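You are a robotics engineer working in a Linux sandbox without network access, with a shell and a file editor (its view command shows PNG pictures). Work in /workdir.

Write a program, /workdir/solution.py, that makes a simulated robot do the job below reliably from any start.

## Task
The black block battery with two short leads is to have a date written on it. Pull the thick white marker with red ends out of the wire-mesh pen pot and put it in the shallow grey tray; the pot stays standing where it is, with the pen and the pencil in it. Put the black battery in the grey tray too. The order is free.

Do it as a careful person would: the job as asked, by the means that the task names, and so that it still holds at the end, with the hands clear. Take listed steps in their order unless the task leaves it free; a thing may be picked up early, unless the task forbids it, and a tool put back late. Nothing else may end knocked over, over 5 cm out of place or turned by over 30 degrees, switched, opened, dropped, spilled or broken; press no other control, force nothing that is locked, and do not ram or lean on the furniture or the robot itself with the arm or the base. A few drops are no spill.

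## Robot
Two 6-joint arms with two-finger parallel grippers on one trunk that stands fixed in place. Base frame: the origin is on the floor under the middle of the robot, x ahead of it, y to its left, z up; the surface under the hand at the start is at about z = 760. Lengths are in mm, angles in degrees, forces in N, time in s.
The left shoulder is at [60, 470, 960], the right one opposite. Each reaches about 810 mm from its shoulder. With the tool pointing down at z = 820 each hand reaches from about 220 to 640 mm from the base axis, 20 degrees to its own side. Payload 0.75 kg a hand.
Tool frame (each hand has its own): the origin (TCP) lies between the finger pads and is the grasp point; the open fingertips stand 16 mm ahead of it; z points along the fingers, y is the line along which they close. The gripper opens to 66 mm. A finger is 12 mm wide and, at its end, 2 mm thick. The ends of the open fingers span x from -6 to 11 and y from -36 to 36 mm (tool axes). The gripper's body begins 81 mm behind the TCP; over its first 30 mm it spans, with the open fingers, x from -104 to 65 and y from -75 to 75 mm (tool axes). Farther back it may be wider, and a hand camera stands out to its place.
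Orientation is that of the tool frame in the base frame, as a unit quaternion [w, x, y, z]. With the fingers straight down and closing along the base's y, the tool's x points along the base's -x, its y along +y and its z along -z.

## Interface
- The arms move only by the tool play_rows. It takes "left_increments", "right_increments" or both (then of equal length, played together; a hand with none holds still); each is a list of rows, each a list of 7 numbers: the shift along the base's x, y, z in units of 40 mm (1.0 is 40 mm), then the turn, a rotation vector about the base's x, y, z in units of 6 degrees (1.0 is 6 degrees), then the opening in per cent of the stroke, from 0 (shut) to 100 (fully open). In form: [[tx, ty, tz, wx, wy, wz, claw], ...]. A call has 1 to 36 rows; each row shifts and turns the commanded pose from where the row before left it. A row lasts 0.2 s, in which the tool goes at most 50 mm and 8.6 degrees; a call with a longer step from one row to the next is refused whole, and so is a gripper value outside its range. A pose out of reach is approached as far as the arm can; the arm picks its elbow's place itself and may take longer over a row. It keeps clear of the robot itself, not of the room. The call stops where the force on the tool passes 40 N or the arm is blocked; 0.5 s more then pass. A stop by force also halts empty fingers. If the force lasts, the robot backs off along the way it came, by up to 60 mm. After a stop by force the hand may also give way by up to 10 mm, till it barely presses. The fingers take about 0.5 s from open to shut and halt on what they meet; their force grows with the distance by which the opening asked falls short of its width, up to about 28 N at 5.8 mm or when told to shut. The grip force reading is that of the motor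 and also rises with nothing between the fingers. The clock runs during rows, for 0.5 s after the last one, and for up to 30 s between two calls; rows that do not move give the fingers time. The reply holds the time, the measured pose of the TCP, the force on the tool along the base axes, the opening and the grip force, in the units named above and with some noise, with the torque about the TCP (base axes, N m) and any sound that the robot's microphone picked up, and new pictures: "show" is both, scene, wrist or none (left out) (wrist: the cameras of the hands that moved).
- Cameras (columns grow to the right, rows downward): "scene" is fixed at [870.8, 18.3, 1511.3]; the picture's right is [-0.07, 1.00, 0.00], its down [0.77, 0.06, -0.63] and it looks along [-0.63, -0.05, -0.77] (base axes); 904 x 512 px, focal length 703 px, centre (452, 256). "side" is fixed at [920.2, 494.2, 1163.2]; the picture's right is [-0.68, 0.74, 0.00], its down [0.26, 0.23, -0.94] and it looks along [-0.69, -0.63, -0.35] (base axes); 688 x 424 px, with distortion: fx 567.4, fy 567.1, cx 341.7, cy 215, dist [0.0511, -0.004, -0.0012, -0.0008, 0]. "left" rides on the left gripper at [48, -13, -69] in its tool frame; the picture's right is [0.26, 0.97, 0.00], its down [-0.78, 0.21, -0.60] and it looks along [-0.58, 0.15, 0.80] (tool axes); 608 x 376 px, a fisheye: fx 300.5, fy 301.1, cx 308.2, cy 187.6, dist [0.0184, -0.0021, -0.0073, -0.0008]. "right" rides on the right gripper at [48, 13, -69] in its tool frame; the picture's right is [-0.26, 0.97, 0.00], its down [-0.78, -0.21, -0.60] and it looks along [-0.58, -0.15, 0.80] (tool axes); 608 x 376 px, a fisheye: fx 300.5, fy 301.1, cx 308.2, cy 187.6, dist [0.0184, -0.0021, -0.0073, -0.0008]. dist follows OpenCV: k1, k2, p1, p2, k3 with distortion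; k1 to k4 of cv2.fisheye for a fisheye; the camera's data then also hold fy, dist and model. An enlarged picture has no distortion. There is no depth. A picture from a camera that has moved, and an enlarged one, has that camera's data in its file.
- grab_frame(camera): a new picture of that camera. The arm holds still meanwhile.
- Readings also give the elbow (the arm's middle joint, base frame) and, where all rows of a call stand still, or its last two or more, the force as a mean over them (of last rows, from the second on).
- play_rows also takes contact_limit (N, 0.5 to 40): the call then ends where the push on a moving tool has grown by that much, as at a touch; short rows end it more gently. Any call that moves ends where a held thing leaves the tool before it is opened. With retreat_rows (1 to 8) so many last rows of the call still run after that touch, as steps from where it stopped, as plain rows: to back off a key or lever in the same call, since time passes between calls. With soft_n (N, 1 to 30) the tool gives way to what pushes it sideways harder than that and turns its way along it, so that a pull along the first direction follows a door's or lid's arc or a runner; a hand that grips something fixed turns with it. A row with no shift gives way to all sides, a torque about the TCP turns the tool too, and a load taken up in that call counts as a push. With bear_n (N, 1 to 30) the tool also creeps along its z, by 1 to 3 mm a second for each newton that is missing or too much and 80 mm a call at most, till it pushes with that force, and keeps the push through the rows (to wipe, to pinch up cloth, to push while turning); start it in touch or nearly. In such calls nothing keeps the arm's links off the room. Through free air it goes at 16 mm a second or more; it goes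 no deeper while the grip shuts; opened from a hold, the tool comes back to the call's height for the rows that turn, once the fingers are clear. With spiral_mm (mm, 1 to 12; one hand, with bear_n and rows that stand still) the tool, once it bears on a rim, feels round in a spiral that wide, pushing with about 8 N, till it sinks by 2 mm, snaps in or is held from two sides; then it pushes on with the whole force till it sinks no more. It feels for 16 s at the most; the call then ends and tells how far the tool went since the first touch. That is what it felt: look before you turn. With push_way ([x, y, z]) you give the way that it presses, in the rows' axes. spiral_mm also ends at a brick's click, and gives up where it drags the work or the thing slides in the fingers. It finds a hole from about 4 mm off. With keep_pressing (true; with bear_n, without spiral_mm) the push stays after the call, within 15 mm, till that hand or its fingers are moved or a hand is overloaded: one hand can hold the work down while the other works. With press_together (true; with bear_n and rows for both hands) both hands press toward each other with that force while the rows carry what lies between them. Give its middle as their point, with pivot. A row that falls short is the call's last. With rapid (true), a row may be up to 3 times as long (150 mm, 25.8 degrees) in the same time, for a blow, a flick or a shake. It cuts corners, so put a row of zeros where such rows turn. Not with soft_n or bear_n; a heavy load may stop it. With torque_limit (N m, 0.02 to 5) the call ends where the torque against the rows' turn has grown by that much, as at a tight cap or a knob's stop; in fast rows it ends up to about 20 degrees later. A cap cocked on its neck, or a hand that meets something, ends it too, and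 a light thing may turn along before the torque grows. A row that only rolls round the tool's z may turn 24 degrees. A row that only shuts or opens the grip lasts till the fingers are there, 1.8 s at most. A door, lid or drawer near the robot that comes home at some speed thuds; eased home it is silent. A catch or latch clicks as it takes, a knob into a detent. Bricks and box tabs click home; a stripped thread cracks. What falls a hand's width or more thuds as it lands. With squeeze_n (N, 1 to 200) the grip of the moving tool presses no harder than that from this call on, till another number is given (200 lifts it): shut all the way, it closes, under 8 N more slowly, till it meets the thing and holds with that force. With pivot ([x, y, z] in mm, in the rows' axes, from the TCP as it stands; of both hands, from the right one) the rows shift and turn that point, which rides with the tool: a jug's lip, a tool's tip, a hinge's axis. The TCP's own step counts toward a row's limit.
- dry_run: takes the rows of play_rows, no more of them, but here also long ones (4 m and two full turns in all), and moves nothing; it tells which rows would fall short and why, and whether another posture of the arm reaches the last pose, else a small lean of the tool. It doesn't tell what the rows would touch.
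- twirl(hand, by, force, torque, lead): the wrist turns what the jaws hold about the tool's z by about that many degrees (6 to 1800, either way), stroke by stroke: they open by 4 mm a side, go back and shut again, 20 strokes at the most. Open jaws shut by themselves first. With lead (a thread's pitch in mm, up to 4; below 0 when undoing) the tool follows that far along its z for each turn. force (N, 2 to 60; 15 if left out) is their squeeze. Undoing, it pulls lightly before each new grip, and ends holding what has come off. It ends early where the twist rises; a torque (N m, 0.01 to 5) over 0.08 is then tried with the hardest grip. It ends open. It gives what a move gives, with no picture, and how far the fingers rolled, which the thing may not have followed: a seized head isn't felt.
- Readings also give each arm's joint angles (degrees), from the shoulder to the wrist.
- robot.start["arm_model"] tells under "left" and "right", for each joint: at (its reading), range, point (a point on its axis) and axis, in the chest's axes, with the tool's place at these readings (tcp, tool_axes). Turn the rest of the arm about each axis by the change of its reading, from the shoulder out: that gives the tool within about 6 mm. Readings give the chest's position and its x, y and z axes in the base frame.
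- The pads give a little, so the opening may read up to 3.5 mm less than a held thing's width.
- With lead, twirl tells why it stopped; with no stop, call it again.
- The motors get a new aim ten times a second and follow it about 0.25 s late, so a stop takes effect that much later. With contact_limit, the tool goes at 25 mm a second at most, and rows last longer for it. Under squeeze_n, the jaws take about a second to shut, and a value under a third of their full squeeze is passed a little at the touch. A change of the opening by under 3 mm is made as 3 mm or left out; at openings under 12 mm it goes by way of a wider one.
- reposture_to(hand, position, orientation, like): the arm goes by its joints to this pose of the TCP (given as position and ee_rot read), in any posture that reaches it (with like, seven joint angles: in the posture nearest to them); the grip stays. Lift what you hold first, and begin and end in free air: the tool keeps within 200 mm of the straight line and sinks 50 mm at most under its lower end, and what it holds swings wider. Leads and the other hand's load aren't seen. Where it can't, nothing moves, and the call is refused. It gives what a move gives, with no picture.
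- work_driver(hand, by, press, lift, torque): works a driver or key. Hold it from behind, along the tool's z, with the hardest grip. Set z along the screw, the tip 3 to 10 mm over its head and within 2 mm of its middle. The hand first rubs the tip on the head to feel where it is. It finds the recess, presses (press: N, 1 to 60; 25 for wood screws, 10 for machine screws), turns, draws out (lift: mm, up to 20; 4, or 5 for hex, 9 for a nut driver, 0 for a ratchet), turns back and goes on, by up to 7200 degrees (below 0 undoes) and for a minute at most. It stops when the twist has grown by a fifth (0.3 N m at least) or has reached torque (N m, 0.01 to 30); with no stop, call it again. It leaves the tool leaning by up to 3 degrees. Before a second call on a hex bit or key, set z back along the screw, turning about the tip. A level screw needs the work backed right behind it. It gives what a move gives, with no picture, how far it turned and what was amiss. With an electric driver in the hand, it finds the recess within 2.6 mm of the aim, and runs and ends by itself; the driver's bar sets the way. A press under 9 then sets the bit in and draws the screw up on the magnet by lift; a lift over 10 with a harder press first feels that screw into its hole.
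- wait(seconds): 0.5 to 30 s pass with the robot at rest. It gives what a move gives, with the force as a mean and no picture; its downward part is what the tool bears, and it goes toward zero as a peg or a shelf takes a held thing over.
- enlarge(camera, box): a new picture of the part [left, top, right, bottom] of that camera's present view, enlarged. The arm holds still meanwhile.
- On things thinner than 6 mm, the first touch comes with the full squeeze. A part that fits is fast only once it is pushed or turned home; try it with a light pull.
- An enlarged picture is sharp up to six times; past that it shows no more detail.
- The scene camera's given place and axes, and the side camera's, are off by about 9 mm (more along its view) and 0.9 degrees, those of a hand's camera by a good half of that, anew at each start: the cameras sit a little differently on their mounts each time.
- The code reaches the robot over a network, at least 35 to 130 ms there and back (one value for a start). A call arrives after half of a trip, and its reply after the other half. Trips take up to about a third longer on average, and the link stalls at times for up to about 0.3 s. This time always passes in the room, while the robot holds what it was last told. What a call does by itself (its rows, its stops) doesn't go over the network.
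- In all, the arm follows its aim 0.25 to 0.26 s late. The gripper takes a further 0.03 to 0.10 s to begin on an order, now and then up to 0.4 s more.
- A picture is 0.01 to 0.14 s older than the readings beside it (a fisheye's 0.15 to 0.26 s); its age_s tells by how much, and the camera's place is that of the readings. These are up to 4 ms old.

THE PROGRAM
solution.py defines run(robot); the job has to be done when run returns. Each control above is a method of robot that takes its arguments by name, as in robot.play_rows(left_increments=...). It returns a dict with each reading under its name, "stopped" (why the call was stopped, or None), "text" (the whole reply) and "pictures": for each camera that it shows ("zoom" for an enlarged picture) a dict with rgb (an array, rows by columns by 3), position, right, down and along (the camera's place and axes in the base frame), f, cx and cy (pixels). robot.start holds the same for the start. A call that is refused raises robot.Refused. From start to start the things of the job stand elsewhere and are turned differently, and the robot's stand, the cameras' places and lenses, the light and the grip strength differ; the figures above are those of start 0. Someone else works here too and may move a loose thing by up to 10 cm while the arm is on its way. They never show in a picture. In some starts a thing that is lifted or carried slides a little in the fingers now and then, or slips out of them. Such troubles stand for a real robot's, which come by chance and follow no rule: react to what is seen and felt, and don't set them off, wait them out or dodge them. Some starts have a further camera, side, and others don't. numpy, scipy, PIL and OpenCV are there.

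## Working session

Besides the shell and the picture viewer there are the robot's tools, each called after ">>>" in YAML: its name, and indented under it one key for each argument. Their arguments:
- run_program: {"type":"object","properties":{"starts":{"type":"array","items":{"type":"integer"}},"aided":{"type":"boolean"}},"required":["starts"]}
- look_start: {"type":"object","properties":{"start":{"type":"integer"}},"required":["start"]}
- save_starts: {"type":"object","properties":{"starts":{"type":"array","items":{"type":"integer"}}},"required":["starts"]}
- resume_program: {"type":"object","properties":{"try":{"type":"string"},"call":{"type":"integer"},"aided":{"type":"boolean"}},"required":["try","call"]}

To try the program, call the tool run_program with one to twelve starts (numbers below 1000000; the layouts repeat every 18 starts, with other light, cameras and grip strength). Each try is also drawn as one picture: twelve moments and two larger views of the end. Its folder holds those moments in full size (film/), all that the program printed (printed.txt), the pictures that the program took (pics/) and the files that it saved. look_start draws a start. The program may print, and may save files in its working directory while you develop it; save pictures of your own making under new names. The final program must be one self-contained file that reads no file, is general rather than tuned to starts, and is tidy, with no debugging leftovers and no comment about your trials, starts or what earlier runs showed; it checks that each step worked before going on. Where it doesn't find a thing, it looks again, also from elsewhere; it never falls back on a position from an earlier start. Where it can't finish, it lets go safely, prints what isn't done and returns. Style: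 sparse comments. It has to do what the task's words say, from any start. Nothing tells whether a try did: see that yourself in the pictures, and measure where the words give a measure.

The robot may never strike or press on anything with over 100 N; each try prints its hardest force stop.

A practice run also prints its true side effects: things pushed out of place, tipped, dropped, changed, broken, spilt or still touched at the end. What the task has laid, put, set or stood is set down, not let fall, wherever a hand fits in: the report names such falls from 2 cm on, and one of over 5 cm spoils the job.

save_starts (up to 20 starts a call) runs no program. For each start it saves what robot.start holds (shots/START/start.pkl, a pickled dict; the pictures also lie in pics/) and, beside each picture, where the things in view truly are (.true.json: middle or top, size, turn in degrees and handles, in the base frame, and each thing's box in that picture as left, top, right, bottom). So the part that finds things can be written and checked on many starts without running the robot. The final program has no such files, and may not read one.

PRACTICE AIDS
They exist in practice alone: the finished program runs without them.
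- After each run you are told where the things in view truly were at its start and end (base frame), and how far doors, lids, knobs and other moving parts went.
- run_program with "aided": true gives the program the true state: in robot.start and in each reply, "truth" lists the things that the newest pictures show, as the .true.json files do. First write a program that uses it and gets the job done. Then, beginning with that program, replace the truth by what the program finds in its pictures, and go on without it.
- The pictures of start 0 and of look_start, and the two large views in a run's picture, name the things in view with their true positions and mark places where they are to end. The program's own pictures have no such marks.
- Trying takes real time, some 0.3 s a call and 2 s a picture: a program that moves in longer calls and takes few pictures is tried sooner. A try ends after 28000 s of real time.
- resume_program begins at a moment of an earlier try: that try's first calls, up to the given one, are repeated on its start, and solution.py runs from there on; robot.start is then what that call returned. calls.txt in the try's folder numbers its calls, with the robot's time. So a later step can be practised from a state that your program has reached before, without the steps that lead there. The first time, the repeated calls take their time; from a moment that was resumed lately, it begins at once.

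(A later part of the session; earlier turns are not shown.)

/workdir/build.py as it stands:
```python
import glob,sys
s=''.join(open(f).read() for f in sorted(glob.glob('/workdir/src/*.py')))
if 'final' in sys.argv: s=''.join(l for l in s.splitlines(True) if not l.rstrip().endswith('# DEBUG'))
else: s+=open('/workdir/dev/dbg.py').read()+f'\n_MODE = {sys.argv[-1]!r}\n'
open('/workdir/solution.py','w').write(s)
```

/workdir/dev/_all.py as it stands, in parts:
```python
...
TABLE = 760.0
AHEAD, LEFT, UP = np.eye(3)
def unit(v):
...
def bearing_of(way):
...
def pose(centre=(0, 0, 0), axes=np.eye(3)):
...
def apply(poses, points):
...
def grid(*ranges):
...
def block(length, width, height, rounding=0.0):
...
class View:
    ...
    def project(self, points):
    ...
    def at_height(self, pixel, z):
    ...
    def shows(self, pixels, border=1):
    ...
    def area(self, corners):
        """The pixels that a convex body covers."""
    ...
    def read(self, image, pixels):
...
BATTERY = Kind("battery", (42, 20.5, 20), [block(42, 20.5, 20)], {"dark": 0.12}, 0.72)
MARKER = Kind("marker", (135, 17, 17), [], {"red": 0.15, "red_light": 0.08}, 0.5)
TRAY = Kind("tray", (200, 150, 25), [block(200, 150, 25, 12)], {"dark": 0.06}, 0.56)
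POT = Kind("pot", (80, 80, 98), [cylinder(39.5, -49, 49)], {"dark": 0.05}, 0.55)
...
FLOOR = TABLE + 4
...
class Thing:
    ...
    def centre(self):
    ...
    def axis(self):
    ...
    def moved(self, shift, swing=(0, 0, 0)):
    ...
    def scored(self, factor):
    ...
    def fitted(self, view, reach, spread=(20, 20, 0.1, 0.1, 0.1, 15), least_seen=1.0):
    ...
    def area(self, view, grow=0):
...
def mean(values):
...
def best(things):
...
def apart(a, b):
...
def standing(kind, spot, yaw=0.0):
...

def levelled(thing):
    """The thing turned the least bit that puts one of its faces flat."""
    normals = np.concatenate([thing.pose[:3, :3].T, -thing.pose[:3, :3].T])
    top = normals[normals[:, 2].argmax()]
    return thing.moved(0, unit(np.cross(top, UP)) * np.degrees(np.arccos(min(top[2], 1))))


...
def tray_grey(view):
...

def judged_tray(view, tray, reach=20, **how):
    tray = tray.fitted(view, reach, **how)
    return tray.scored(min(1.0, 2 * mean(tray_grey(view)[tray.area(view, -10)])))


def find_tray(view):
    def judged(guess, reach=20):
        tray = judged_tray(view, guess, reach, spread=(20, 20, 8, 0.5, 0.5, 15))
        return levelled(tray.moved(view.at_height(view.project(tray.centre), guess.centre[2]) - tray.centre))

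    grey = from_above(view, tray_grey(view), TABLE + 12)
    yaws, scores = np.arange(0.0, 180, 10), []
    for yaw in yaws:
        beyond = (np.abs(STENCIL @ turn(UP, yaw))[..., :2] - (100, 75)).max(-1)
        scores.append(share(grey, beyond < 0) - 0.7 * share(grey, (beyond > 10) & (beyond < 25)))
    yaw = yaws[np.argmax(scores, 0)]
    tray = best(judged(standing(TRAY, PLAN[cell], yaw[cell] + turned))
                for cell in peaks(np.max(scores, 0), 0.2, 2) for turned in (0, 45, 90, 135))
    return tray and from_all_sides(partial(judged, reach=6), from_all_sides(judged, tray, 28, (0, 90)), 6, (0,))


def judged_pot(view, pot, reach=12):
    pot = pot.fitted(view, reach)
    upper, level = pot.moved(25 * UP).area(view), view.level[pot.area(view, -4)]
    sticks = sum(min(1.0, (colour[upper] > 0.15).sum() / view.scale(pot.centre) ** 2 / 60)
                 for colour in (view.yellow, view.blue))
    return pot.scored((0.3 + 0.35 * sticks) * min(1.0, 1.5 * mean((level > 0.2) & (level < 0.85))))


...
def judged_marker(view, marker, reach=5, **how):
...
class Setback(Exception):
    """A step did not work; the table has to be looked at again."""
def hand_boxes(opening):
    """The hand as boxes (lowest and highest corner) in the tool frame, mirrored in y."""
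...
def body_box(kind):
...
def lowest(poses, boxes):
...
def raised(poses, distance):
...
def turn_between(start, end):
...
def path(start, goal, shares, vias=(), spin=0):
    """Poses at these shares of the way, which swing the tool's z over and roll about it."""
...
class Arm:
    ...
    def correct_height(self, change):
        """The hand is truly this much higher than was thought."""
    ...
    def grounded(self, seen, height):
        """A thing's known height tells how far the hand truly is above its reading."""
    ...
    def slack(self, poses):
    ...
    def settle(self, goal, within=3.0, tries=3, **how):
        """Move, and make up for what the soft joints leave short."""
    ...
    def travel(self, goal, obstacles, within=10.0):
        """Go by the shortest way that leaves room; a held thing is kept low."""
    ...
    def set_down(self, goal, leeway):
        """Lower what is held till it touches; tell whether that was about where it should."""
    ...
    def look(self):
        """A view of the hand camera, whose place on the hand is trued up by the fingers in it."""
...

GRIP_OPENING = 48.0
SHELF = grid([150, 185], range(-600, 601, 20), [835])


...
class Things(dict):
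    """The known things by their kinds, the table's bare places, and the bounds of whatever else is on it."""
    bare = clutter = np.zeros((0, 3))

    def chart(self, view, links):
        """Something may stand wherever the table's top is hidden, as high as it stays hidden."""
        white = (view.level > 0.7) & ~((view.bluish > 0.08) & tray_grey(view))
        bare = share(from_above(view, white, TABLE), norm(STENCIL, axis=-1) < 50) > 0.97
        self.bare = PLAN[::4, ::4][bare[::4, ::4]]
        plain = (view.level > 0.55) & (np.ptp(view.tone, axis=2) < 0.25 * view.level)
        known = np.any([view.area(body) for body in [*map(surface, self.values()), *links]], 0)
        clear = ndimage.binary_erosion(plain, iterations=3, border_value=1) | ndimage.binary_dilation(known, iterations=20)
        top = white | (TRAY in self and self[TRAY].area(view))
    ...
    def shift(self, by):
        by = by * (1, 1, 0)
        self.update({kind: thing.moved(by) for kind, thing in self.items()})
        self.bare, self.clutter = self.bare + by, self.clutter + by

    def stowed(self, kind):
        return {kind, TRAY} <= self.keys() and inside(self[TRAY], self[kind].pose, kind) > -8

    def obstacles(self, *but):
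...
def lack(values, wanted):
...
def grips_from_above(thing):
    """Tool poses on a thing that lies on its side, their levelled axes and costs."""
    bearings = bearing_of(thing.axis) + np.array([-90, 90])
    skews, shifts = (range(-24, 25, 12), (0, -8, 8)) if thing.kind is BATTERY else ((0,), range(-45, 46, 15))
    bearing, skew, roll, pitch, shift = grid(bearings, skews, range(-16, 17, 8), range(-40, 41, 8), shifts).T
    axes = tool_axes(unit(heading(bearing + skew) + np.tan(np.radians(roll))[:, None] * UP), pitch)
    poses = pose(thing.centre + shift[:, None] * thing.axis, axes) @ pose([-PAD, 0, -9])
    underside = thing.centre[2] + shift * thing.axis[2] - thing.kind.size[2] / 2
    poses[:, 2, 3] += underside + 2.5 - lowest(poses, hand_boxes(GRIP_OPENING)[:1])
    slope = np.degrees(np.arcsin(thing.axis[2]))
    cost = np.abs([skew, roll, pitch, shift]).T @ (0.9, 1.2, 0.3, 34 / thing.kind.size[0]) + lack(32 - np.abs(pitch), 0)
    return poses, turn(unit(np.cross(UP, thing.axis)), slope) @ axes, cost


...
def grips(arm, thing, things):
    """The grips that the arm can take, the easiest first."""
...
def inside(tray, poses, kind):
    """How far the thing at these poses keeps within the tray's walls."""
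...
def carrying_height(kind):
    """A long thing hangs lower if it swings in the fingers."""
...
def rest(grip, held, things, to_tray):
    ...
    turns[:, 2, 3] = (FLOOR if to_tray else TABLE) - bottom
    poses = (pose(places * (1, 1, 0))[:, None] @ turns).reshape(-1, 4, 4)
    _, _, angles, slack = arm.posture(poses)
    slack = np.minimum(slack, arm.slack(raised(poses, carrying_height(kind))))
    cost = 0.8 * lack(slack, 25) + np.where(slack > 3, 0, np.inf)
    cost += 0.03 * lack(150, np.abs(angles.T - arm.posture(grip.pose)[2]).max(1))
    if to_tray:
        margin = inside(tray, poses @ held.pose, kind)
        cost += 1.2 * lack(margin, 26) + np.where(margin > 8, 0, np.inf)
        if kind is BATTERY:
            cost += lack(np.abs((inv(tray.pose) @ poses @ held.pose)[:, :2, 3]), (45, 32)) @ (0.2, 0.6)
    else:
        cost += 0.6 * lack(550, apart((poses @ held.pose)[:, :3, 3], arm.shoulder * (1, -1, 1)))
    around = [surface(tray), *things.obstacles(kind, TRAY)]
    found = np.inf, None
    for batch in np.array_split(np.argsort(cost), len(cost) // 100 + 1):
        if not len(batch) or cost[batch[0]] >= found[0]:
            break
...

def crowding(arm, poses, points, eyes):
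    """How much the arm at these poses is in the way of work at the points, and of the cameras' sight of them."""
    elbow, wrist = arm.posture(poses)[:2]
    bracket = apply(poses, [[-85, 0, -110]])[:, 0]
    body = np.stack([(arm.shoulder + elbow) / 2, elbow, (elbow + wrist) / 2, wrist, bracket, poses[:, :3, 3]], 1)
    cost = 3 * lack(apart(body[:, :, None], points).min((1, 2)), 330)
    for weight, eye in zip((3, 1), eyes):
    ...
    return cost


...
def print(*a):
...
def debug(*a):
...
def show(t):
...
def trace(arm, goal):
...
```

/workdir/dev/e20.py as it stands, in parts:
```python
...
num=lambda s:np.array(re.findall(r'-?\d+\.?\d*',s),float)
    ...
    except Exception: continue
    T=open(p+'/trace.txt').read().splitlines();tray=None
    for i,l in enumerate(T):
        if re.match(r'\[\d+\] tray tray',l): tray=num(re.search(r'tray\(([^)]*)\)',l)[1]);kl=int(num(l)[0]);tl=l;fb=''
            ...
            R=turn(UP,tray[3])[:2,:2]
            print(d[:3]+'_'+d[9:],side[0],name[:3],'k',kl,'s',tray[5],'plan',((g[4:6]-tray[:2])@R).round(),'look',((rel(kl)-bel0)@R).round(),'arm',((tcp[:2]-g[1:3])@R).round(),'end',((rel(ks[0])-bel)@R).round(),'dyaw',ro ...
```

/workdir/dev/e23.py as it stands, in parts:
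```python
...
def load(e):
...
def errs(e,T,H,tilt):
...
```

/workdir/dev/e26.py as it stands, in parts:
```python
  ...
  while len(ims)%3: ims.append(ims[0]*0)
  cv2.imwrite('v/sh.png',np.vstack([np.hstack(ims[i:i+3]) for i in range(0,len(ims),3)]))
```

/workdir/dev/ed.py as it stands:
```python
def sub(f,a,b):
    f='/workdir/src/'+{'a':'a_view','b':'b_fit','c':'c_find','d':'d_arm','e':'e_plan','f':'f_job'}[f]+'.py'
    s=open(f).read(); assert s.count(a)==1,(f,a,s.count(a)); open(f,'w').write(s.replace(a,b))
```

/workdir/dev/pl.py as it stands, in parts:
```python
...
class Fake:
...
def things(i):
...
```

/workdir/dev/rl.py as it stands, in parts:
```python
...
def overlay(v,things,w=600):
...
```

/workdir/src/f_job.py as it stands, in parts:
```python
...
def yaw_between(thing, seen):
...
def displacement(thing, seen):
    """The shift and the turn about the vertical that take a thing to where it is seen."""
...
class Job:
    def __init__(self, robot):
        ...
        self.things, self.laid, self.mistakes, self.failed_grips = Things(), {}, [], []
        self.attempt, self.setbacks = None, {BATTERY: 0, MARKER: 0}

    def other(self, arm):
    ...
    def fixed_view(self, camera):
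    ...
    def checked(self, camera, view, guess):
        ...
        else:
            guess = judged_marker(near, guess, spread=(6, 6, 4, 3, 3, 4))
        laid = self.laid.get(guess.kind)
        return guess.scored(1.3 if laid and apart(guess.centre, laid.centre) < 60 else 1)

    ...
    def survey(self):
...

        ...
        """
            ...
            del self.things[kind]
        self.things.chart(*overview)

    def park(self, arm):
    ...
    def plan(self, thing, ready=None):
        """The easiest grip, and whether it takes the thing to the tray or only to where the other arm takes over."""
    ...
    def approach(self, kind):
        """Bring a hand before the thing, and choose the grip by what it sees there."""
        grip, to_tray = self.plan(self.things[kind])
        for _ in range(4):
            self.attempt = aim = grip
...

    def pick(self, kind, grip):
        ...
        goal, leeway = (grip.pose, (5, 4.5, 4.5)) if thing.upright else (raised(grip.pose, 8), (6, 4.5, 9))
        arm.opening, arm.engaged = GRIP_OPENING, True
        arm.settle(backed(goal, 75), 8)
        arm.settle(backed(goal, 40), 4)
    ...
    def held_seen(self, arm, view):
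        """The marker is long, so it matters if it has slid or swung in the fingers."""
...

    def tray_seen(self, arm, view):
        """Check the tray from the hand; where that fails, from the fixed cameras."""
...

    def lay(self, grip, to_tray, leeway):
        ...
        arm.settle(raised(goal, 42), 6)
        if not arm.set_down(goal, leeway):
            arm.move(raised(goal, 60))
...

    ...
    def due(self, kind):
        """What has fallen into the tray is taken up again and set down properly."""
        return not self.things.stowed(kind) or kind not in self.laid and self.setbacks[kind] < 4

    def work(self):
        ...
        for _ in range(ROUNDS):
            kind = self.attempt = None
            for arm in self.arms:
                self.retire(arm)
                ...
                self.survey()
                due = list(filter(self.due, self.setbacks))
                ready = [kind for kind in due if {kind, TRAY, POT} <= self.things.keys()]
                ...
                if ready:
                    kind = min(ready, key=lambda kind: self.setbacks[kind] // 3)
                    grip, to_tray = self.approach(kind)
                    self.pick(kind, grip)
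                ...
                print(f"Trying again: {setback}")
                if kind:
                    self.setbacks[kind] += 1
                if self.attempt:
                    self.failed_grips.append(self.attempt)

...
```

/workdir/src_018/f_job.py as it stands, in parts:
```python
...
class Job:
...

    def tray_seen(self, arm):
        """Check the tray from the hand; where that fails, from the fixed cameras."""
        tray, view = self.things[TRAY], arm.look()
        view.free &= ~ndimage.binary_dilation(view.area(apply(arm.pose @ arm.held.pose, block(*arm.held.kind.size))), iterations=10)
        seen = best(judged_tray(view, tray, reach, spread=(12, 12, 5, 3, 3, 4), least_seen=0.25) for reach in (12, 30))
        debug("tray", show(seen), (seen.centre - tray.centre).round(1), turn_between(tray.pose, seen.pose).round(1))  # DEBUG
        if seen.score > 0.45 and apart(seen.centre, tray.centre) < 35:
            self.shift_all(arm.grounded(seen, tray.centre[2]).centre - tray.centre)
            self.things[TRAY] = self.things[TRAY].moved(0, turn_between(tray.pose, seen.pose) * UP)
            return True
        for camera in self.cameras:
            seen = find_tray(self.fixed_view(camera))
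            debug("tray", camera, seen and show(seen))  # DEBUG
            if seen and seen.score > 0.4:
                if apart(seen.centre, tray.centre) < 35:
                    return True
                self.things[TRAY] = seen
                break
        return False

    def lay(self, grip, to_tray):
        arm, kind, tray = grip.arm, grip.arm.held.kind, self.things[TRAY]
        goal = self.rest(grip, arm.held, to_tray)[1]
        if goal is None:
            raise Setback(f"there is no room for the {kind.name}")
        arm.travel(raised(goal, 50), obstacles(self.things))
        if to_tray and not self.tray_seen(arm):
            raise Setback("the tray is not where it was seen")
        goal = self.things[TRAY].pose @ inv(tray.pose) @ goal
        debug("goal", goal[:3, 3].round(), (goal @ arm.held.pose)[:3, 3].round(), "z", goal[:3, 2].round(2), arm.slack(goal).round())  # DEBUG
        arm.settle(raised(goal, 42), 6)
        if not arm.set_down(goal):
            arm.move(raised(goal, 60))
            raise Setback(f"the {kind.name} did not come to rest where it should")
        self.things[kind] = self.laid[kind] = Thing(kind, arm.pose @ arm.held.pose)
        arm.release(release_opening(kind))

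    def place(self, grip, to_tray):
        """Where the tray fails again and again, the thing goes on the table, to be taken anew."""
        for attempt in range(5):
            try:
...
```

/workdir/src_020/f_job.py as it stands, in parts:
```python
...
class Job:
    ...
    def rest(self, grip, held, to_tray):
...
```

```bash
cd /workdir && cat > dev/e28.py <<'E'
from pl import *
from rl import *
arm=Arm(Fake(9),'left');print(arm.shoulder)
P=sorted(glob.glob('runs/031_start128457/pics/*scene.png'));print(P[:4])
import json
p=json.load(open(P[1][:-3]+'json')) if os.path.exists(P[1][:-3]+'json') else None;print(p)
print('deg   ',list(range(0,180,15)))
for d in range(640,761,15):
    row=[]
    for a in range(0,180,15):
        th=standing(BATTERY,arm.shoulder+d*AHEAD,a);G=grips(arm,th,Things())
        row.append(f'{G[0].cost:3.0f}/{lowest(G[0].pose,hand_boxes(48)[3:])-TABLE:2.0f}' if G else '   -  ')
    print(d,*row)
E
OMP_NUM_THREADS=1 python dev/e28.py; ls runs/031_start128457 runs/031_start128457/pics | head -30
```

```text
[ 60.1 470.  960. ]
['runs/031_start128457/pics/000_scene.png', 'runs/031_start128457/pics/002_scene.png', 'runs/031_start128457/pics/021_scene.png', 'runs/031_start128457/pics/029_scene.png']
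{'position': [890.3, 832.8, 1516.0], 'right': [-0.4976, 0.8674, 0.0], 'down': [0.6411, 0.3678, -0.6735], 'along': [-0.5842, -0.3352, -0.7392], 'f': 648.5, 'cx': 452.0, 'cy': 256.0, 'age_s': 0.096}
deg    [0, 15, 30, 45, 60, 75, 90, 105, 120, 135, 150, 165]
640   7/28  10/23  10/23  15/22  26/20  37/24  50/20  37/24  26/20  15/22  10/22  10/23
655  10/23  10/23  11/22  22/19  31/15  46/15  60/15  46/15  31/15  22/19  11/22  10/23
670  12/23  15/22  20/13  29/15  41/15  55/15    -    55/15  41/15  29/15  20/18  15/22
685  24/23  20/13  30/13  40/15  53/15  67/15    -    67/15  53/15  40/15  30/13  20/18
700  27/18  28/13  41/13  53/10  66/10    -      -      -    66/10  53/10  41/13  28/13
715  39/18  41/13  53/10  65/10  78/10    -      -      -    78/10  65/10  53/10  41/13
730  84/10  62/10  73/10    -      -      -      -      -      -      -    73/10  62/10
745    -      -      -      -      -      -      -      -      -      -      -      -  
760    -      -      -      -      -      -      -      -      -      -      -      -  
runs/031_start128457:
calls.txt
film
film.png
pics
printed.txt
solution.py

runs/031_start128457/pics:
000_left.json
000_left.png
000_right.json
000_right.png
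000_scene.json
000_scene.png
000_side.json
000_side.png
002_scene.json
002_scene.png
003_zoom.json
003_zoom.png
004_zoom.json
004_zoom.png
006_zoom.json
006_zoom.png
007_zoom.json
007_zoom.png
010_left.json
010_left.png
015_left.json
```

```bash
cd /workdir && cat > dev/e29.py <<'E'
from pl import *
from rl import *
for i in range(18):
    arms=[Arm(Fake(i),s) for s in('left','right')];th=things(i);b=th[BATTERY]
    a=min(arms,key=lambda a:apart(a.shoulder,b.centre))
    print(i,a.side,'bat',[round(apart(x.shoulder,b.centre)) for x in arms],'rel',round((bearing_of(b.axis)-bearing_of(b.centre-a.shoulder))%180),'tray',[round(apart(x.shoulder,th[TRAY].centre)) for x in arms],'pot',[round(apart(x.shoulder,th[POT].centre)) for x in arms])
# moves by the other person
import re
for p in sorted(glob.glob('runs/0[12]*_start*')):
    try: T=[l for l in open(p+'/trace.txt') if 'TRUE torch' in l]
    except Exception: continue
    if len(T)<2: continue
    n=[np.array(re.findall(r'-?\d+\.?\d*',l),float) for l in T[:2]]
    if apart(n[0][:3],n[1][:3])>25 and abs(n[0][2]-n[1][2])<2: print(p[5:],(n[1]-n[0])[:4],round(apart(n[0][:3],n[1][:3])),end=' | ')
E
OMP_NUM_THREADS=1 python dev/e29.py
```

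```text
0 right bat [794, 513] rel 135 tray [484, 742] pot [662, 587]
1 right bat [763, 490] rel 71 tray [466, 790] pot [658, 658]
2 right bat [752, 428] rel 120 tray [479, 677] pot [662, 587]
3 right bat [809, 482] rel 163 tray [447, 709] pot [662, 587]
4 right bat [760, 490] rel 4 tray [465, 697] pot [674, 516]
5 right bat [755, 488] rel 173 tray [470, 619] pot [674, 516]
6 right bat [716, 501] rel 10 tray [415, 759] pot [624, 624]
7 right bat [771, 523] rel 140 tray [461, 768] pot [587, 662]
8 right bat [695, 460] rel 179 tray [450, 719] pot [702, 552]
9 left bat [607, 1115] rel 98 tray [357, 1245] pot [484, 1208]
10 right bat [721, 502] rel 51 tray [471, 778] pot [658, 658]
11 right bat [723, 537] rel 14 tray [447, 697] pot [592, 592]
12 right bat [730, 529] rel 137 tray [447, 751] pot [624, 624]
13 right bat [737, 526] rel 26 tray [427, 662] pot [633, 553]
14 right bat [739, 438] rel 163 tray [484, 699] pot [674, 516]
15 right bat [701, 404] rel 58 tray [441, 727] pot [674, 516]
16 right bat [727, 472] rel 145 tray [437, 757] pot [658, 658]
17 right bat [669, 476] rel 59 tray [482, 734] pot [662, 587]
014_start10 [-24. -20.   0.   6.] 31 | 014_start13 [-32. -44.   0.   3.] 54 | 014_start16 [-43. -57.   0. 318.] 71 | 016_start204 [-55.  11.   0.  -3.] 56 | 016_start208 [63.  8.  0. 11.] 64 | 017_start206 [-49.  -9.   0.  12.] 50 | 018_start213 [-47. -34.   0. -10.] 58 | 018_start216 [18. 25.  0. -1.] 31 | 019_start216 [-52. -28.   0.  -2.] 59 | 019_start217 [51.  2.  0.  3.] 51 | 019_start221 [ 54. -38.   0.  13.] 66 | 019_start223 [ -14.   59.    0. -352.] 61 | 020_start224 [-7. 62.  0.  7.] 62 | 020_start228 [-47.  27.   0.   3.] 54 | 020_start232 [18. 48.  0. 43.] 51 | 021_start231 [-52. -52.   0. -13.] 74 | 021_start236 [-39.  46.   0.   9.] 60 | 021_start239 [ 82.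 -43.   0. -14.] 93 | 022_start240 [-29.  28.   0.  11.] 40 | 022_start243 [ 52. -38.   0.  28.] 64 | 022_start244 [ 0. 71.  0.  0.] 71 | 022_start245 [  0. -88.   0. -25.] 88 | 022_start246 [60. 45.  0. -1.] 75 | 024_start31004 [ 19. -71.   0.  -1.] 73 | 024_start31005 [-25.  36.   0.  -8.] 44 | 024_start31010 [-26.  48.   0.  54.] 55 | 
```

```bash
cd /workdir && cp -r src src_032 && cd dev && cat > e_.py <<'E'
from ed import sub
# finding
sub('c','''def levelled(thing):''','''def sighted_at(view, thing, z):
    """The thing slid along the line of sight till its middle is this high."""
    return thing.moved(view.at_height(view.project(thing.centre), z) - thing.centre)


def levelled(thing):''')
sub('c','''def judged_tray(view, tray, reach=20, **how):
    tray = tray.fitted(view, reach, **how)
    return tray.scored(min(1.0, 2 * mean(tray_grey(view)[tray.area(view, -10)])))


def find_tray(view):
    def judged(guess, reach=20):
        tray = judged_tray(view, guess, reach, spread=(20, 20, 8, 0.5, 0.5, 15))
        return levelled(tray.moved(view.at_height(view.project(tray.centre), guess.centre[2]) - tray.centre))
''','''def find_tray(view):
    def judged(guess, reach=20):
        tray = guess.fitted(view, reach, (20, 20, 8, 0.5, 0.5, 15))
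        tray = tray.scored(min(1.0, 2 * mean(tray_grey(view)[tray.area(view, -10)])))
        return levelled(sighted_at(view, tray, guess.centre[2]))
''')
sub('c','''def judged_pot(view, pot, reach=12):''','''def tray_below(view, tray):
    """A hand camera shows only a part of the tray, and the rim's tint more plainly than its shade."""
    rim = replace(tray, kind=replace(TRAY, contrasts={"bluish": 0.06}))
    how = {"spread": (20, 20, 12, 5, 5, 5), "least_seen": 0.25}
    fits = [rim.moved(shift).fitted(view, 15, **how) for shift in grid(*[range(-50, 51, 25)] * 2, [0])]
    seen = best(seen.scored(1 - apart(seen.centre, tray.centre) / 300) for seen in fits)
    return replace(seen.fitted(view, 3, **how), kind=TRAY)


def third_wall(view, tray_poses):
    """How many millimetres would show of the third best of the tray's walls; it takes three to fix its pose."""
    along = np.linspace(-0.88, 0.88, 16)
    walls = [grid(along, [side], [1])[:, order] for side in (-1, 1) for order in ((0, 1, 2), (1, 0, 2))]
    walls = np.array(walls) * TRAY.size / 2
    shown = view.shows(view.project(apply(tray_poses[..., None, :, :], walls)), 8)
    return np.sort(shown.mean(-1) * norm(np.ptp(walls, axis=1), axis=1))[..., 1]


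def judged_pot(view, pot, reach=12):''')
# planning
sub('e','''    bare = clutter = np.zeros((0, 3))
''','''    bare = clutter = np.zeros((0, 3))
    offset = 0  # how far the hands have shifted it all from where the fixed camera saw it
''')
sub('e','''        self.bare, self.clutter = self.bare + by, self.clutter + by

    def stowed(self, kind):
        return {kind, TRAY} <= self.keys() and inside(self[TRAY], self[kind].pose, kind) > -8
''','''        self.bare, self.clutter, self.offset = self.bare + by, self.clutter + by, self.offset + by

    def margin(self, kind):
        return inside(self[TRAY], self[kind].pose, kind) if {kind, TRAY} <= self.keys() else -np.inf

    def stowed(self, kind):
        """What slopes next to a wall lies up on the rim."""
        return kind in self and self.margin(kind) > -6 + 70 * abs(self[kind].axis[2])
''')
sub('e','''range(-24, 25, 12), (0, -8, 8))''','''range(-36, 37, 12), (0, -8, 8))''')
sub('e','''    cost = np.abs([skew, roll, pitch, shift]).T @ (0.9, 1.2, 0.3, 34 / thing.kind.size[0]) + lack(32 - np.abs(pitch), 0)
''','''    cost = np.abs([skew, roll, pitch, shift]).T @ (0.9, 1.2, 0.3, 34 / thing.kind.size[0])
    cost += lack(32, np.abs(pitch)) + 5 * lack(24, np.abs(skew))
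''')
sub('e','''        cost += 1.2 * lack(margin, 26) + np.where(margin > 8, 0, np.inf)
''','''        cost += 1.2 * lack(margin, 20 + LEADS if kind is BATTERY else 26) + np.where(margin > 8, 0, np.inf)
''')
sub('e','''GRIP_OPENING = 48.0
''','''GRIP_OPENING = 48.0
LEADS = 16  # how far they stand out from the battery
''')
sub('e','''def crowding(arm, poses, points, eyes):''','''def lookout(arm, view, things, z):
    """A pose at this height, with the hand turned as it is, from which its camera shows more of the tray."""
    steps = range(-160, 161, 20)
    poses = pose(grid(steps, steps, [z]) + things[TRAY].centre * (1, 1, 0), arm.pose[:3, :3])
    shown = third_wall(view, arm.pose @ inv(poses) @ things[TRAY].pose).clip(0, 60)
    gaps = arm.gaps(poses, things.obstacles(TRAY), arm.width, arm.held)
    cost = 0.15 * apart(poses[:, :3, 3], arm.pose[:3, 3]) + 10 * lack(arm.slack(poses), 8) + 4 * lack(gaps, 35).sum(0)
    return poses[np.argmin(cost - ndimage.uniform_filter(shown.reshape(len(steps), -1), 3).ravel())]


def crowding(arm, poses, points, eyes):''')
# job
sub('f','''        self.attempt, self.setbacks = None, {BATTERY: 0, MARKER: 0}
''','''        self.attempt, self.tries = None, {BATTERY: 0, MARKER: 0}
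''')
sub('f','''            guess = judged_marker(near, guess, spread=(6, 6, 4, 3, 3, 4))
''','''            guess = judged_marker(near, guess, spread=(6, 6, 4, 3, 3, 4))
            guess = sighted_at(near, guess, guess.centre[2] + FLOOR - lowest(guess.pose, body_box(MARKER)))
''')
sub('f','''        self.things.chart(*overview)
''','''        self.things.offset = 0
        self.things.chart(*overview)
''')
sub('f','''        """Bring a hand before the thing, and choose the grip by what it sees there."""
        grip, to_tray = self.plan(self.things[kind])
''','''        """Bring a hand before the thing, and choose the grip by what it sees there; a far thing may prove nearer."""
        thing = self.things[kind]
        inward = min(((arm.shoulder - thing.centre) * (1, 1, 0) for arm in self.arms), key=norm)
        grip, to_tray = self.plan(thing.moved(unit(inward) * np.clip(norm(inward) - 675, 0, 70)))
''')
sub('f','''        arm.opening, arm.engaged = GRIP_OPENING, True
''','''        span = np.ptp(apply(inv(grip.pose) @ thing.pose, block(*kind.size))[:, 1])
        arm.opening, arm.engaged = max(GRIP_OPENING, span + 12), True
''')
s=open('/workdir/src/f_job.py').read()
a=s.index('    def tray_seen(self, arm, view):');b=s.index('        if not arm.set_down(goal, leeway):')
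s=s[:a]+'''    def tray_seen(self, arm):
        """Find where the held thing is over the tray. The hand is never turned quite as it reads, so the tray's turn is kept."""
        found, height = False, arm.pose[2, 3] + 15
        for last in (False, False, True):
            view, tray = arm.look(), self.things[TRAY]
            self.held_seen(arm, view)
            held = arm.pose @ arm.held.pose
            view.free &= ~ndimage.binary_dilation(view.area(apply(held, block(*arm.held.kind.size))), iterations=10)
            seen = tray_below(view, tray)
            shown = third_wall(view, seen.pose)
            debug("tray", show(seen), (seen.centre - tray.centre).round(1), turn_between(tray.pose, seen.pose).round(1), round(shown))  # DEBUG
            if seen.score > 0.55 and norm(turn_between(tray.pose, seen.pose)) < 13:
                found, aligned = True, tray.moved((held - tray.pose @ inv(seen.pose) @ held)[:3, 3])
                self.things.shift(arm.grounded(aligned, tray.centre[2]).centre - tray.centre)
                debug("aligned", show(self.things[TRAY]))  # DEBUG
                if shown > 35:
                    break
                view.eye += (aligned.centre - seen.centre) * 0
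            goal = lookout(arm, view, self.things, height)
            if last or apart(goal[:3, 3], arm.pose[:3, 3]) < 20:
                break
            arm.travel(goal, self.things.obstacles())
        return found

    def tray_stands(self):
        """Ask the fixed cameras; if the tray has been moved, take it from them anew, with what lies in it."""
        tray = self.things[TRAY]
        for camera in self.cameras:
            seen = find_tray(self.fixed_view(camera))
            debug("tray", camera, seen and show(seen))  # DEBUG
            if seen and seen.score > 0.4:
                seen = seen.moved(self.things.offset)
                if apart(seen.centre, tray.centre) < 25 and abs(yaw_between(tray, seen)) < 8:
                    return True
                for kind in [*filter(self.things.stowed, self.laid), TRAY]:
                    self.things[kind] = replace(self.things[kind], pose=displacement(tray, seen) @ self.things[kind].pose)
                break
        return False

    def lay(self, grip, to_tray, leeway):
        arm, held, kind, tray = grip.arm, grip.arm.held, grip.arm.held.kind, self.things[TRAY]
        goal = rest(grip, held, self.things, to_tray)[1]
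        if goal is None:
            raise Setback(f"there is no room for the {kind.name}")
        arm.travel(raised(goal, carrying_height(kind)), self.things.obstacles())
        if not to_tray:
            self.held_seen(arm, arm.look())
        elif not self.tray_seen(arm) and not self.tray_stands():
            raise Setback("the tray is not where it was seen")
        goal = self.things[TRAY].pose @ inv(tray.pose) @ goal @ held.pose @ inv(arm.held.pose)
        debug("goal", goal[:3, 3].round(), (goal @ arm.held.pose)[:3, 3].round(), "z", goal[:3, 2].round(2), arm.slack(goal).round())  # DEBUG
        arm.settle(raised(goal, 42), 6, vias=[[*goal[:2, 3], arm.pose[2, 3]]])
'''+s[b:]
s=s.replace('''                view.eye += (aligned.centre - seen.centre) * 0
''','')
open('/workdir/src/f_job.py','w').write(s)
sub('f','''        """What has fallen into the tray is taken up again and set down properly."""
        return not self.things.stowed(kind) or kind not in self.laid and self.setbacks[kind] < 4
''','''        """What has fallen into the tray, or may hang on its rim by a lead, is taken up again and set down properly."""
        untidy = kind not in self.laid or kind is BATTERY and self.things.margin(kind) < LEADS + 1
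        return not self.things.stowed(kind) or untidy and self.tries[kind] < 6
''')
sub('f','''            kind = self.attempt = None
''','''            self.attempt = None
''')
sub('f','''filter(self.due, self.setbacks)''','''filter(self.due, self.tries)''')
sub('f','''                    kind = min(ready, key=lambda kind: self.setbacks[kind] // 3)
''','''                    kind = min(ready, key=lambda kind: self.tries[kind] // 4)
                    self.tries[kind] += 1
''')
sub('f','''                if kind:
                    self.setbacks[kind] += 1
''','')
E
python e_.py && cd .. && grep -n "judged_tray\|setbacks" src/*.py; python build.py && cat > dev/e30.py <<'E'
# lookouts that the recorded looks would lead to
from e23 import *
from pl import Fake
import time
S.debug=lambda *a:0
for e in D:
    if norm(e['end'][:2])>100: continue
    v,T,H=load(e);arm=Arm(Fake(int(e['id'][4:])%18),e['side']);arm.pose=e['pose'];arm.held=replace(H,pose=inv(arm.pose)@H.pose);arm.width=20
    t0=time.time();s=tray_below(v,T);t1=time.time()-t0;w=third_wall(v,s.pose)
    al=T.moved((H.pose-T.pose@inv(s.pose)@H.pose)[:3,3]);th=Things({TRAY:al.moved((772.5-al.centre[2])*UP)})
    row=[e['id'],e['k'],e['kind'],'s',round(s.score,2),'turn',round(norm(turn_between(T.pose,s.pose))),'w',round(w),'moved',(al.centre-T.centre).round(),'err',errs(e,al,H,0).round(),f'{t1:.1f}s']
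    if w<=35:
        g=lookout(arm,v,th,arm.pose[2,3]+15);row+=['->',(g-arm.pose)[:2,3].round(),round(third_wall(v,arm.pose@inv(g)@s.pose)),'sl',round(arm.slack(g))]
    print(*row)
E
OMP_NUM_THREADS=1 python dev/e30.py
```

```text
Traceback (most recent call last):
  File "/workdir/dev/e30.py", line 11, in <module>
    row=[e['id'],e['k'],e['kind'],'s',round(s.score,2),'turn',round(norm(turn_between(T.pose,s.pose))),'w',round(w),'moved',(al.centre-T.centre).round(),'err',errs(e,al,H,0).round(),f'{t1:.1f}s']
                                                                                                           ~~~~~^^^
TypeError: type numpy.ndarray doesn't define __round__ method
```

```bash
cd /workdir && sed -i 's/round(shown))  # DEBUG/shown.round())  # DEBUG/' src/f_job.py && sed -i 's/round(w)/w.round()/; s/round(third_wall(v,arm.pose@inv(g)@s.pose))/third_wall(v,arm.pose@inv(g)@s.pose).round()/' dev/e30.py && OMP_NUM_THREADS=1 python dev/e30.py
```

```text
020_222 47 tor s 0.61 turn 2 w 0.0 moved [-0. -3. -3.] err [-5.  4.] 0.3s -> [ 9. 73.] 55.0 sl 58
020_222 97 mar s 0.67 turn 2 w 16.0 moved [ 6.  1. -3.] err [ 2. -2.] 0.3s -> [-50.  -7.] 55.0 sl 40
020_224 56 tor s 0.73 turn 6 w 11.0 moved [-14.  -9.   3.] err [20. -1.] 0.3s -> [-7. 82.] 66.0 sl 76
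020_224 108 mar s 1.0 turn 6 w 16.0 moved [-1. -2.  4.] err [ 2. -3.] 0.4s -> [-7.  2.] 58.0 sl 25
020_225 46 tor s 0.71 turn 3 w 55.0 moved [-15.   5.  -3.] err [ 5. -9.] 0.3s
020_225 75 mar s 0.57 turn 0 w 25.0 moved [-1. -7. -7.] err [-6.  2.] 0.3s -> [-17. -94.] 107.0 sl 69
020_226 53 tor s 0.95 turn 8 w 11.0 moved [-2.  5. -5.] err [-8.  8.] 0.3s -> [-83.  -6.] 66.0 sl 37
020_226 111 mar s 0.92 turn 7 w 41.0 moved [-6.  5. -3.] err [-0.  8.] 0.3s
020_227 46 tor s 1.0 turn 2 w 11.0 moved [-2. -3. -0.] err [ 16. -13.] 0.3s -> [  9. -42.] 74.0 sl 46
020_227 74 mar s 0.93 turn 3 w 0.0 moved [ -9.   5. -16.] err [-0. -3.] 0.3s -> [-60.  17.] 99.0 sl 44
020_228 79 tor s 0.81 turn 2 w 0.0 moved [ -0. -10. -12.] err [12. 23.] 0.3s -> [-50. -77.] 50.0 sl 87
020_228 111 mar s 0.65 turn 4 w 33.0 moved [-15.  18. -10.] err [ 7. 12.] 0.3s -> [16. -3.] 44.0 sl 25
020_229 44 tor s 0.99 turn 6 w 44.0 moved [-16.  14.  -3.] err [-3.  7.] 0.3s
020_229 73 mar s 0.55 turn 3 w 25.0 moved [ -9. -16.  -4.] err [ 1. -1.] 0.3s -> [-58. -31.] 55.0 sl 50
020_230 21 tor s 0.96 turn 1 w 74.0 moved [-0.  9. -1.] err [-9.  7.] 0.3s
020_230 72 mar s 0.75 turn 2 w 8.0 moved [-10.  -1.  -7.] err [ 3. -9.] 0.3s -> [-105. -132.] 77.0 sl 25
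020_231 72 mar s 0.87 turn 2 w 25.0 moved [-8.  5. -3.] err [6. 3.] 0.3s -> [ -34. -126.] 110.0 sl 26
020_231 100 tor s 0.66 turn 3 w 0.0 moved [-3.  6. -0.] err [12. -8.] 0.3s -> [-11.  81.] 50.0 sl 44
020_232 61 tor s 0.81 turn 2 w 0.0 moved [  5. -17.  -0.] err [-19.   0.] 0.3s -> [-71. -26.] 50.0 sl 88
020_232 92 mar s 1.0 turn 3 w 0.0 moved [-29. -20. -18.] err [-16.  17.] 0.3s -> [-23. -80.] 74.0 sl 51
021_231 67 mar s 0.83 turn 1 w 8.0 moved [ 4. 10.  3.] err [ 4. -2.] 0.3s -> [-64.  35.] 44.0 sl 84
021_231 160 tor s 0.75 turn 1 w 0.0 moved [ 1. -0. -2.] err [ 10. -25.] 0.3s -> [ 21. -96.] 50.0 sl 83
021_231 166 tor s 0.81 turn 1 w 0.0 moved [-0. -1. -0.] err [18. 15.] 0.3s -> [ -1. -97.] 44.0 sl 83
021_233 46 tor s 0.94 turn 2 w 22.0 moved [  4. -13.   3.] err [ 7. 11.] 0.3s -> [-13. -35.] 33.0 sl 18
021_233 75 mar s 0.66 turn 2 w 0.0 moved [-10. -19.  -9.] err [-10.  -1.] 0.3s -> [ -8. -47.] 58.0 sl 17
021_234 61 tor s 1.0 turn 1 w 50.0 moved [-5.  2.  1.] err [-10.  10.] 0.3s
021_234 113 mar s 0.98 turn 3 w 0.0 moved [-7. -5. -7.] err [-1.  9.] 0.3s -> [-25. -19.] 55.0 sl 86
021_235 52 tor s 0.99 turn 1 w 58.0 moved [-1. -4. -2.] err [-5. 14.] 0.3s
021_235 106 mar s 0.82 turn 2 w 33.0 moved [ 1. -8. -5.] err [-7. -6.] 0.3s -> [-22.  34.] 77.0 sl 76
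021_236 38 tor s 0.81 turn 7 w 58.0 moved [ 3.  6. -4.] err [-1. -9.] 0.3s
021_236 149 mar s 0.72 turn 2 w 8.0 moved [-1.  8. -1.] err [8. 0.] 0.3s -> [-41.  23.] 25.0 sl 75
021_237 116 tor s 0.95 turn 2 w 55.0 moved [-1. -3. -2.] err [-7.  5.] 0.3s
021_237 170 mar s 0.96 turn 3 w 50.0 moved [16. -4. -2.] err [ 4. -2.] 0.3s
021_238 20 tor s 0.86 turn 1 w 11.0 moved [ -5. -17.   2.] err [-9. 32.] 0.3s -> [ -2. -43.] 88.0 sl 52
021_238 76 mar s 0.91 turn 3 w 0.0 moved [ -3. -10.   4.] err [-2.  2.] 0.3s -> [ 17. 149.] 77.0 sl 83
021_239 83 mar s 0.7 turn 2 w 25.0 moved [-1. -5. -3.] err [-9. -0.] 0.3s -> [-31. -10.] 33.0 sl 43
021_239 154 tor s 0.84 turn 2 w 58.0 moved [-10.  -6.  -3.] err [2. 2.] 0.3s
022_240 35 tor s 0.96 turn 1 w 50.0 moved [-4.  0. -1.] err [-4.  7.] 0.3s
022_240 65 mar s 0.82 turn 1 w 0.0 moved [-0. -3. -0.] err [4. 1.] 0.3s -> [-70.   5.] 66.0 sl 52
022_241 50 tor s 1.0 turn 3 w 22.0 moved [-7.  2.  1.] err [ 1. -5.] 0.3s -> [  3. -43.] 58.0 sl 51
022_241 80 mar s 0.73 turn 2 w 0.0 moved [-2. 13.  1.] err [-15.   9.] 0.3s -> [71. 32.] 58.0 sl 30
022_242 67 tor s 0.92 turn 4 w 50.0 moved [-9. -2. -2.] err [ 1. 13.] 0.3s
022_242 98 mar s 0.95 turn 5 w 0.0 moved [ -0. -27. -16.] err [-20.  22.] 0.3s -> [-33.   9.] 88.0 sl 54
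022_243 36 tor s 1.0 turn 3 w 33.0 moved [ -4. -12.  -5.] err [-8. -3.] 0.3s -> [178.   6.] 77.0 sl 59
022_243 67 mar s 0.86 turn 4 w 41.0 moved [ -8. -12. -12.] err [-8.  5.] 0.3s
022_244 66 tor s 1.0 turn 6 w 33.0 moved [5. 3. 1.] err [-4.  9.] 0.3s -> [-44.  -1.] 58.0 sl 90
022_244 96 mar s 0.8 turn 7 w 41.0 moved [ 4. 28. -7.] err [3. 5.] 0.3s
022_245 64 tor s 0.94 turn 4 w 55.0 moved [-5. -5. -1.] err [13. -8.] 0.3s
022_245 94 mar s 0.81 turn 2 w 58.0 moved [-21. -16.  -6.] err [9. 8.] 0.3s
022_246 94 tor s 0.93 turn 2 w 11.0 moved [-3. -7.  1.] err [10.  6.] 0.3s -> [43. -3.] 74.0 sl 29
022_246 125 mar s 0.92 turn 3 w 0.0 moved [-10.   3. -12.] err [6. 5.] 0.3s -> [11. 68.] 74.0 sl 52
022_247 23 tor s 1.0 turn 3 w 41.0 moved [4. 3. 2.] err [-10.   6.] 0.3s
022_247 53 mar s 0.74 turn 4 w 0.0 moved [ -7. -12.  -3.] err [ 1. -2.] 0.3s -> [-28.  38.] 77.0 sl 53
022_248 47 tor s 0.84 turn 2 w 50.0 moved [ 9. -0.  0.] err [-7.  6.] 0.3s
022_248 78 mar s 0.87 turn 2 w 8.0 moved [  2. -11.   6.] err [-0. -5.] 0.3s -> [-59.   2.] 55.0 sl 57
022_249 49 tor s 1.0 turn 2 w 11.0 moved [-1. -2. -2.] err [17. -2.] 0.3s -> [20. 35.] 50.0 sl 76
022_249 81 mar s 0.98 turn 1 w 0.0 moved [ 9.  7. -0.] err [ 6. -2.] 0.3s -> [-18.  66.] 50.0 sl 80
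022_250 51 tor s 0.99 turn 3 w 11.0 moved [ 4. -6. -1.] err [ 10. -11.] 0.3s -> [-33.   8.] 66.0 sl 87
022_250 82 mar s 1.0 turn 5 w 66.0 moved [-19. -15. -18.] err [-4.  3.] 0.3s
022_251 22 tor s 1.0 turn 2 w 50.0 moved [ 5. -3. -0.] err [ 10. -13.] 0.3s
022_251 54 mar s 1.0 turn 2 w 0.0 moved [ -5.   4. -12.] err [6. 8.] 0.3s -> [  0. -86.] 88.0 sl 8
024_31004 86 tor s 0.95 turn 5 w 55.0 moved [ -1. -10.  -2.] err [16. -6.] 0.3s
024_31004 123 mar s 0.85 turn 4 w 0.0 moved [-15. -18.  -4.] err [-6.  6.] 0.3s -> [-85.  45.] 66.0 sl 88
024_31005 39 tor s 0.91 turn 3 w 0.0 moved [ 1. -4. -2.] err [-17.  12.] 0.3s -> [-63. -50.] 55.0 sl 59
024_31005 68 mar s 1.0 turn 3 w 8.0 moved [  1. -13. -10.] err [-9. -1.] 0.3s -> [-6. 40.] 58.0 sl 64
024_31008 49 tor s 0.9 turn 4 w 0.0 moved [ 9.  0. -1.] err [ 12. -15.] 0.3s -> [-37. -29.] 50.0 sl 86
024_31008 79 mar s 0.84 turn 3 w 0.0 moved [-11.  -1.  -8.] err [2. 8.] 0.3s -> [-12.  53.] 77.0 sl 82
024_31010 63 tor s 0.91 turn 1 w 58.0 moved [-1. -5. -3.] err [-8.  3.] 0.3s
024_31010 98 mar s 0.46 turn 3 w 0.0 moved [ -3. -10.   5.] err [ 2. -3.] 0.3s -> [-65. -16.] 44.0 sl 58
032_31013 23 tor s 1.0 turn 3 w 11.0 moved [ 1. -9.  1.] err [ 9. 20.] 0.3s -> [-17. -56.] 55.0 sl 19
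032_31013 53 mar s 0.75 turn 0 w 0.0 moved [ 3. 22. -8.] err [26.  9.] 0.3s -> [-70.  -2.] 66.0 sl 73
032_915366 47 tor s 0.74 turn 4 w 0.0 moved [-22.  12.  -1.] err [-11.  29.] 0.3s -> [-67. -73.] 41.0 sl 80
032_915366 79 mar s 0.61 turn 3 w 0.0 moved [-18.  26.  -8.] err [-18.   7.] 0.3s -> [-22.  51.] 77.0 sl 85
```

```bash
cd /workdir && cat > dev/e31.py <<'E'
from e23 import *
ims=[]
for a in sys.argv[1:]:
    i,k=a.split(':');e=[e for e in D if e['id']==i and e['k']==int(k)][0]
    v,T,H=load(e);s=tray_below(v,T)
    im=overlay(v,[s],500);cv2.putText(im,f'{a} {s.score:.2f}',(5,300),0,.6,(0,255,0),2);ims.append(im)
while len(ims)%3: ims.append(ims[0]*0)
cv2.imwrite('v/sh.png',np.vstack([np.hstack(ims[i:i+3]) for i in range(0,len(ims),3)]))
E
OMP_NUM_THREADS=1 python dev/e31.py 020_222:47 020_225:75 020_229:73 024_31010:98 032_915366:47 021_238:20 032_31013:53 020_228:79 032_915366:79
```

```text
(no output)
```

View /workdir/v/sh.png

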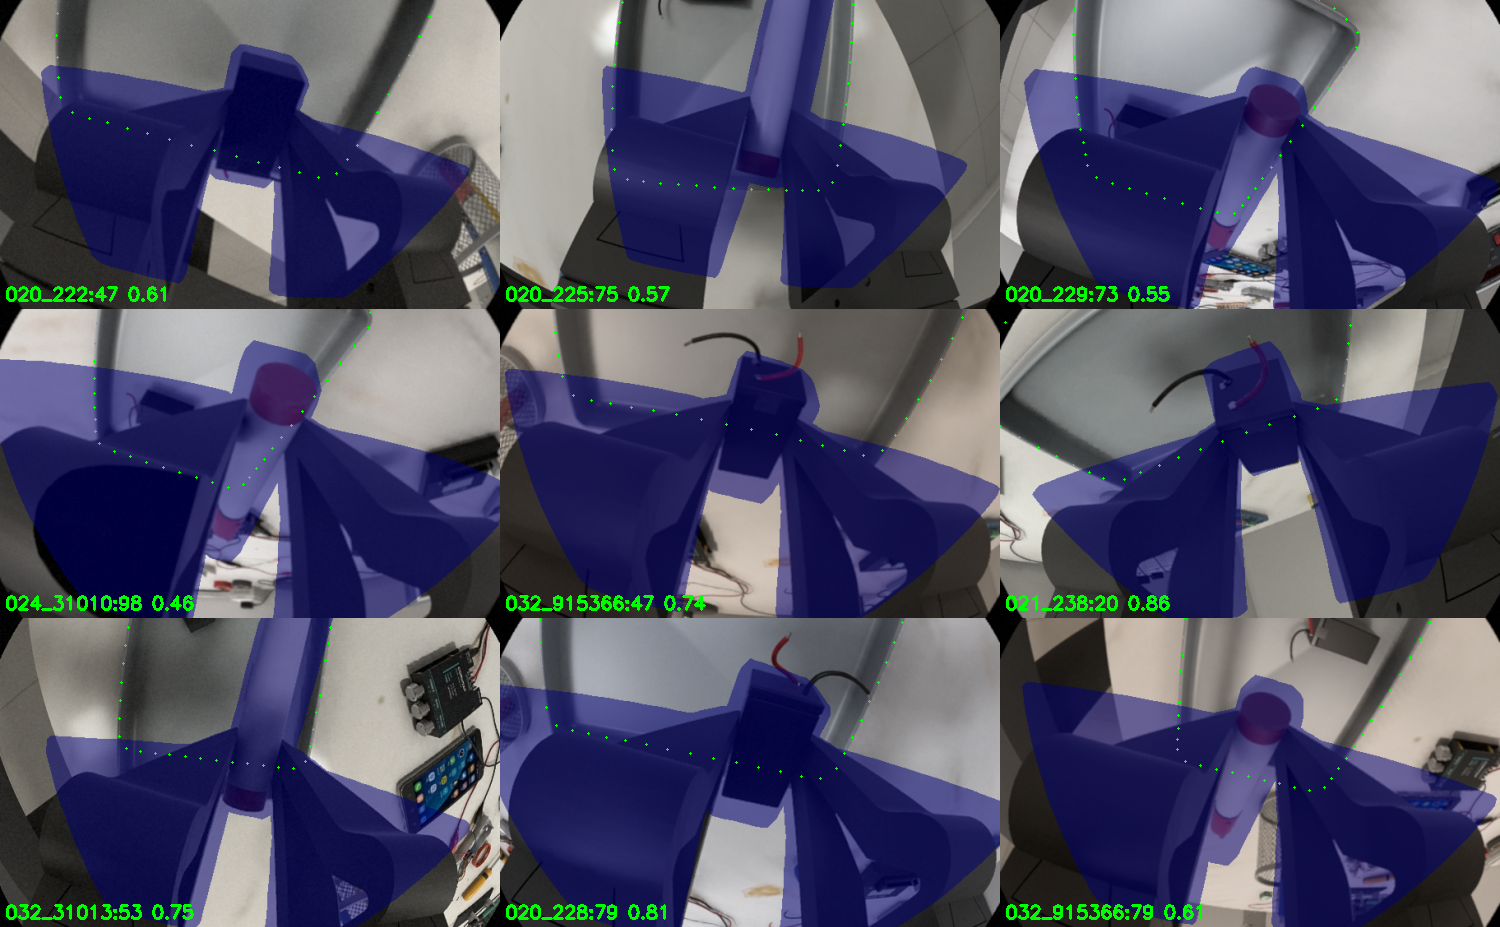

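```bash
cd /workdir/dev && cat > e_.py <<'E'
from ed import sub
sub('c','"least_seen": 0.25}','"least_seen": 0.12}')
sub('c','apart(seen.centre, tray.centre) / 300)','apart(seen.centre, tray.centre) / 200)')
sub('e','''def lookout(arm, view, things, z):
    """A pose at this height, with the hand turned as it is, from which its camera shows more of the tray."""
    steps = range(-160, 161, 20)
    poses = pose(grid(steps, steps, [z]) + things[TRAY].centre * (1, 1, 0), arm.pose[:3, :3])
    shown = third_wall(view, arm.pose @ inv(poses) @ things[TRAY].pose).clip(0, 60)
    gaps = arm.gaps(poses, things.obstacles(TRAY), arm.width, arm.held)
    cost = 0.15 * apart(poses[:, :3, 3], arm.pose[:3, 3]) + 10 * lack(arm.slack(poses), 8) + 4 * lack(gaps, 35).sum(0)
''','''def lookout(arm, view, tray, obstacles, z):
    """A pose at this height, with the hand turned as it is, from which its camera shows more of the tray."""
    steps = range(-160, 161, 20)
    shifts = grid(steps, steps, [z - arm.pose[2, 3]])
    poses, shown = pose(shifts) @ arm.pose, third_wall(view, pose(-shifts) @ tray.pose).clip(0, 60)
    gaps = arm.gaps(poses, obstacles, arm.width, arm.held)
    cost = 0.15 * norm(shifts, axis=1) + 10 * lack(arm.slack(poses), 8) + 4 * lack(gaps, 35).sum(0)
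''')
sub('f','''            shown = third_wall(view, seen.pose)
            debug("tray", show(seen), (seen.centre - tray.centre).round(1), turn_between(tray.pose, seen.pose).round(1), shown.round())  # DEBUG
            if seen.score > 0.55 and norm(turn_between(tray.pose, seen.pose)) < 13:
                found, aligned = True, tray.moved((held - tray.pose @ inv(seen.pose) @ held)[:3, 3])
                self.things.shift(arm.grounded(aligned, tray.centre[2]).centre - tray.centre)
                debug("aligned", show(self.things[TRAY]))  # DEBUG
                if shown > 35:
                    break
            goal = lookout(arm, view, self.things, height)
            if last or apart(goal[:3, 3], arm.pose[:3, 3]) < 20:
                break
            arm.travel(goal, self.things.obstacles())
        return found
''','''            debug("tray", show(seen), (seen.centre - tray.centre).round(1), turn_between(tray.pose, seen.pose).round(1), third_wall(view, seen.pose).round())  # DEBUG
            fits = seen.score > 0.6 and norm(turn_between(tray.pose, seen.pose)) < 13
            if fits:
                shift = (held - tray.pose @ inv(seen.pose) @ held)[:3, 3]
                self.things.shift(shift)
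                arm.correct_height(-shift[2])
                debug("aligned", show(self.things[TRAY]), shift.round(1))  # DEBUG
            found |= fits
            goal = lookout(arm, view, seen if fits else tray, self.things.obstacles(TRAY), height)
            if last or fits and third_wall(view, seen.pose) > 35 or norm((goal - arm.pose)[:3, 3]) < 12:
                return found
            arm.travel(goal, self.things.obstacles())
''')
s=open('e20.py').read()
s=s.replace("""if re.match(r'\\[\\d+\\] tray tray',l): tray=""","""if re.match(r'\\[\\d+\\] tray tray',l): W=l.split()[-1];nl=nl+1 if num(l)[0]-kl<5 else 1
        if re.match(r'\\[\\d+\\] aligned',l): tray=""").replace("tray=None\n","tray=None;kl=-9\n").replace("num(l)[1],fb)","num(l)[1],fb,'looks',nl,'wall',W)")
open('e20b.py','w').write(s)
E
python e_.py && cd .. && python build.py && python -c "import solution"
```

```text
(no output)
```

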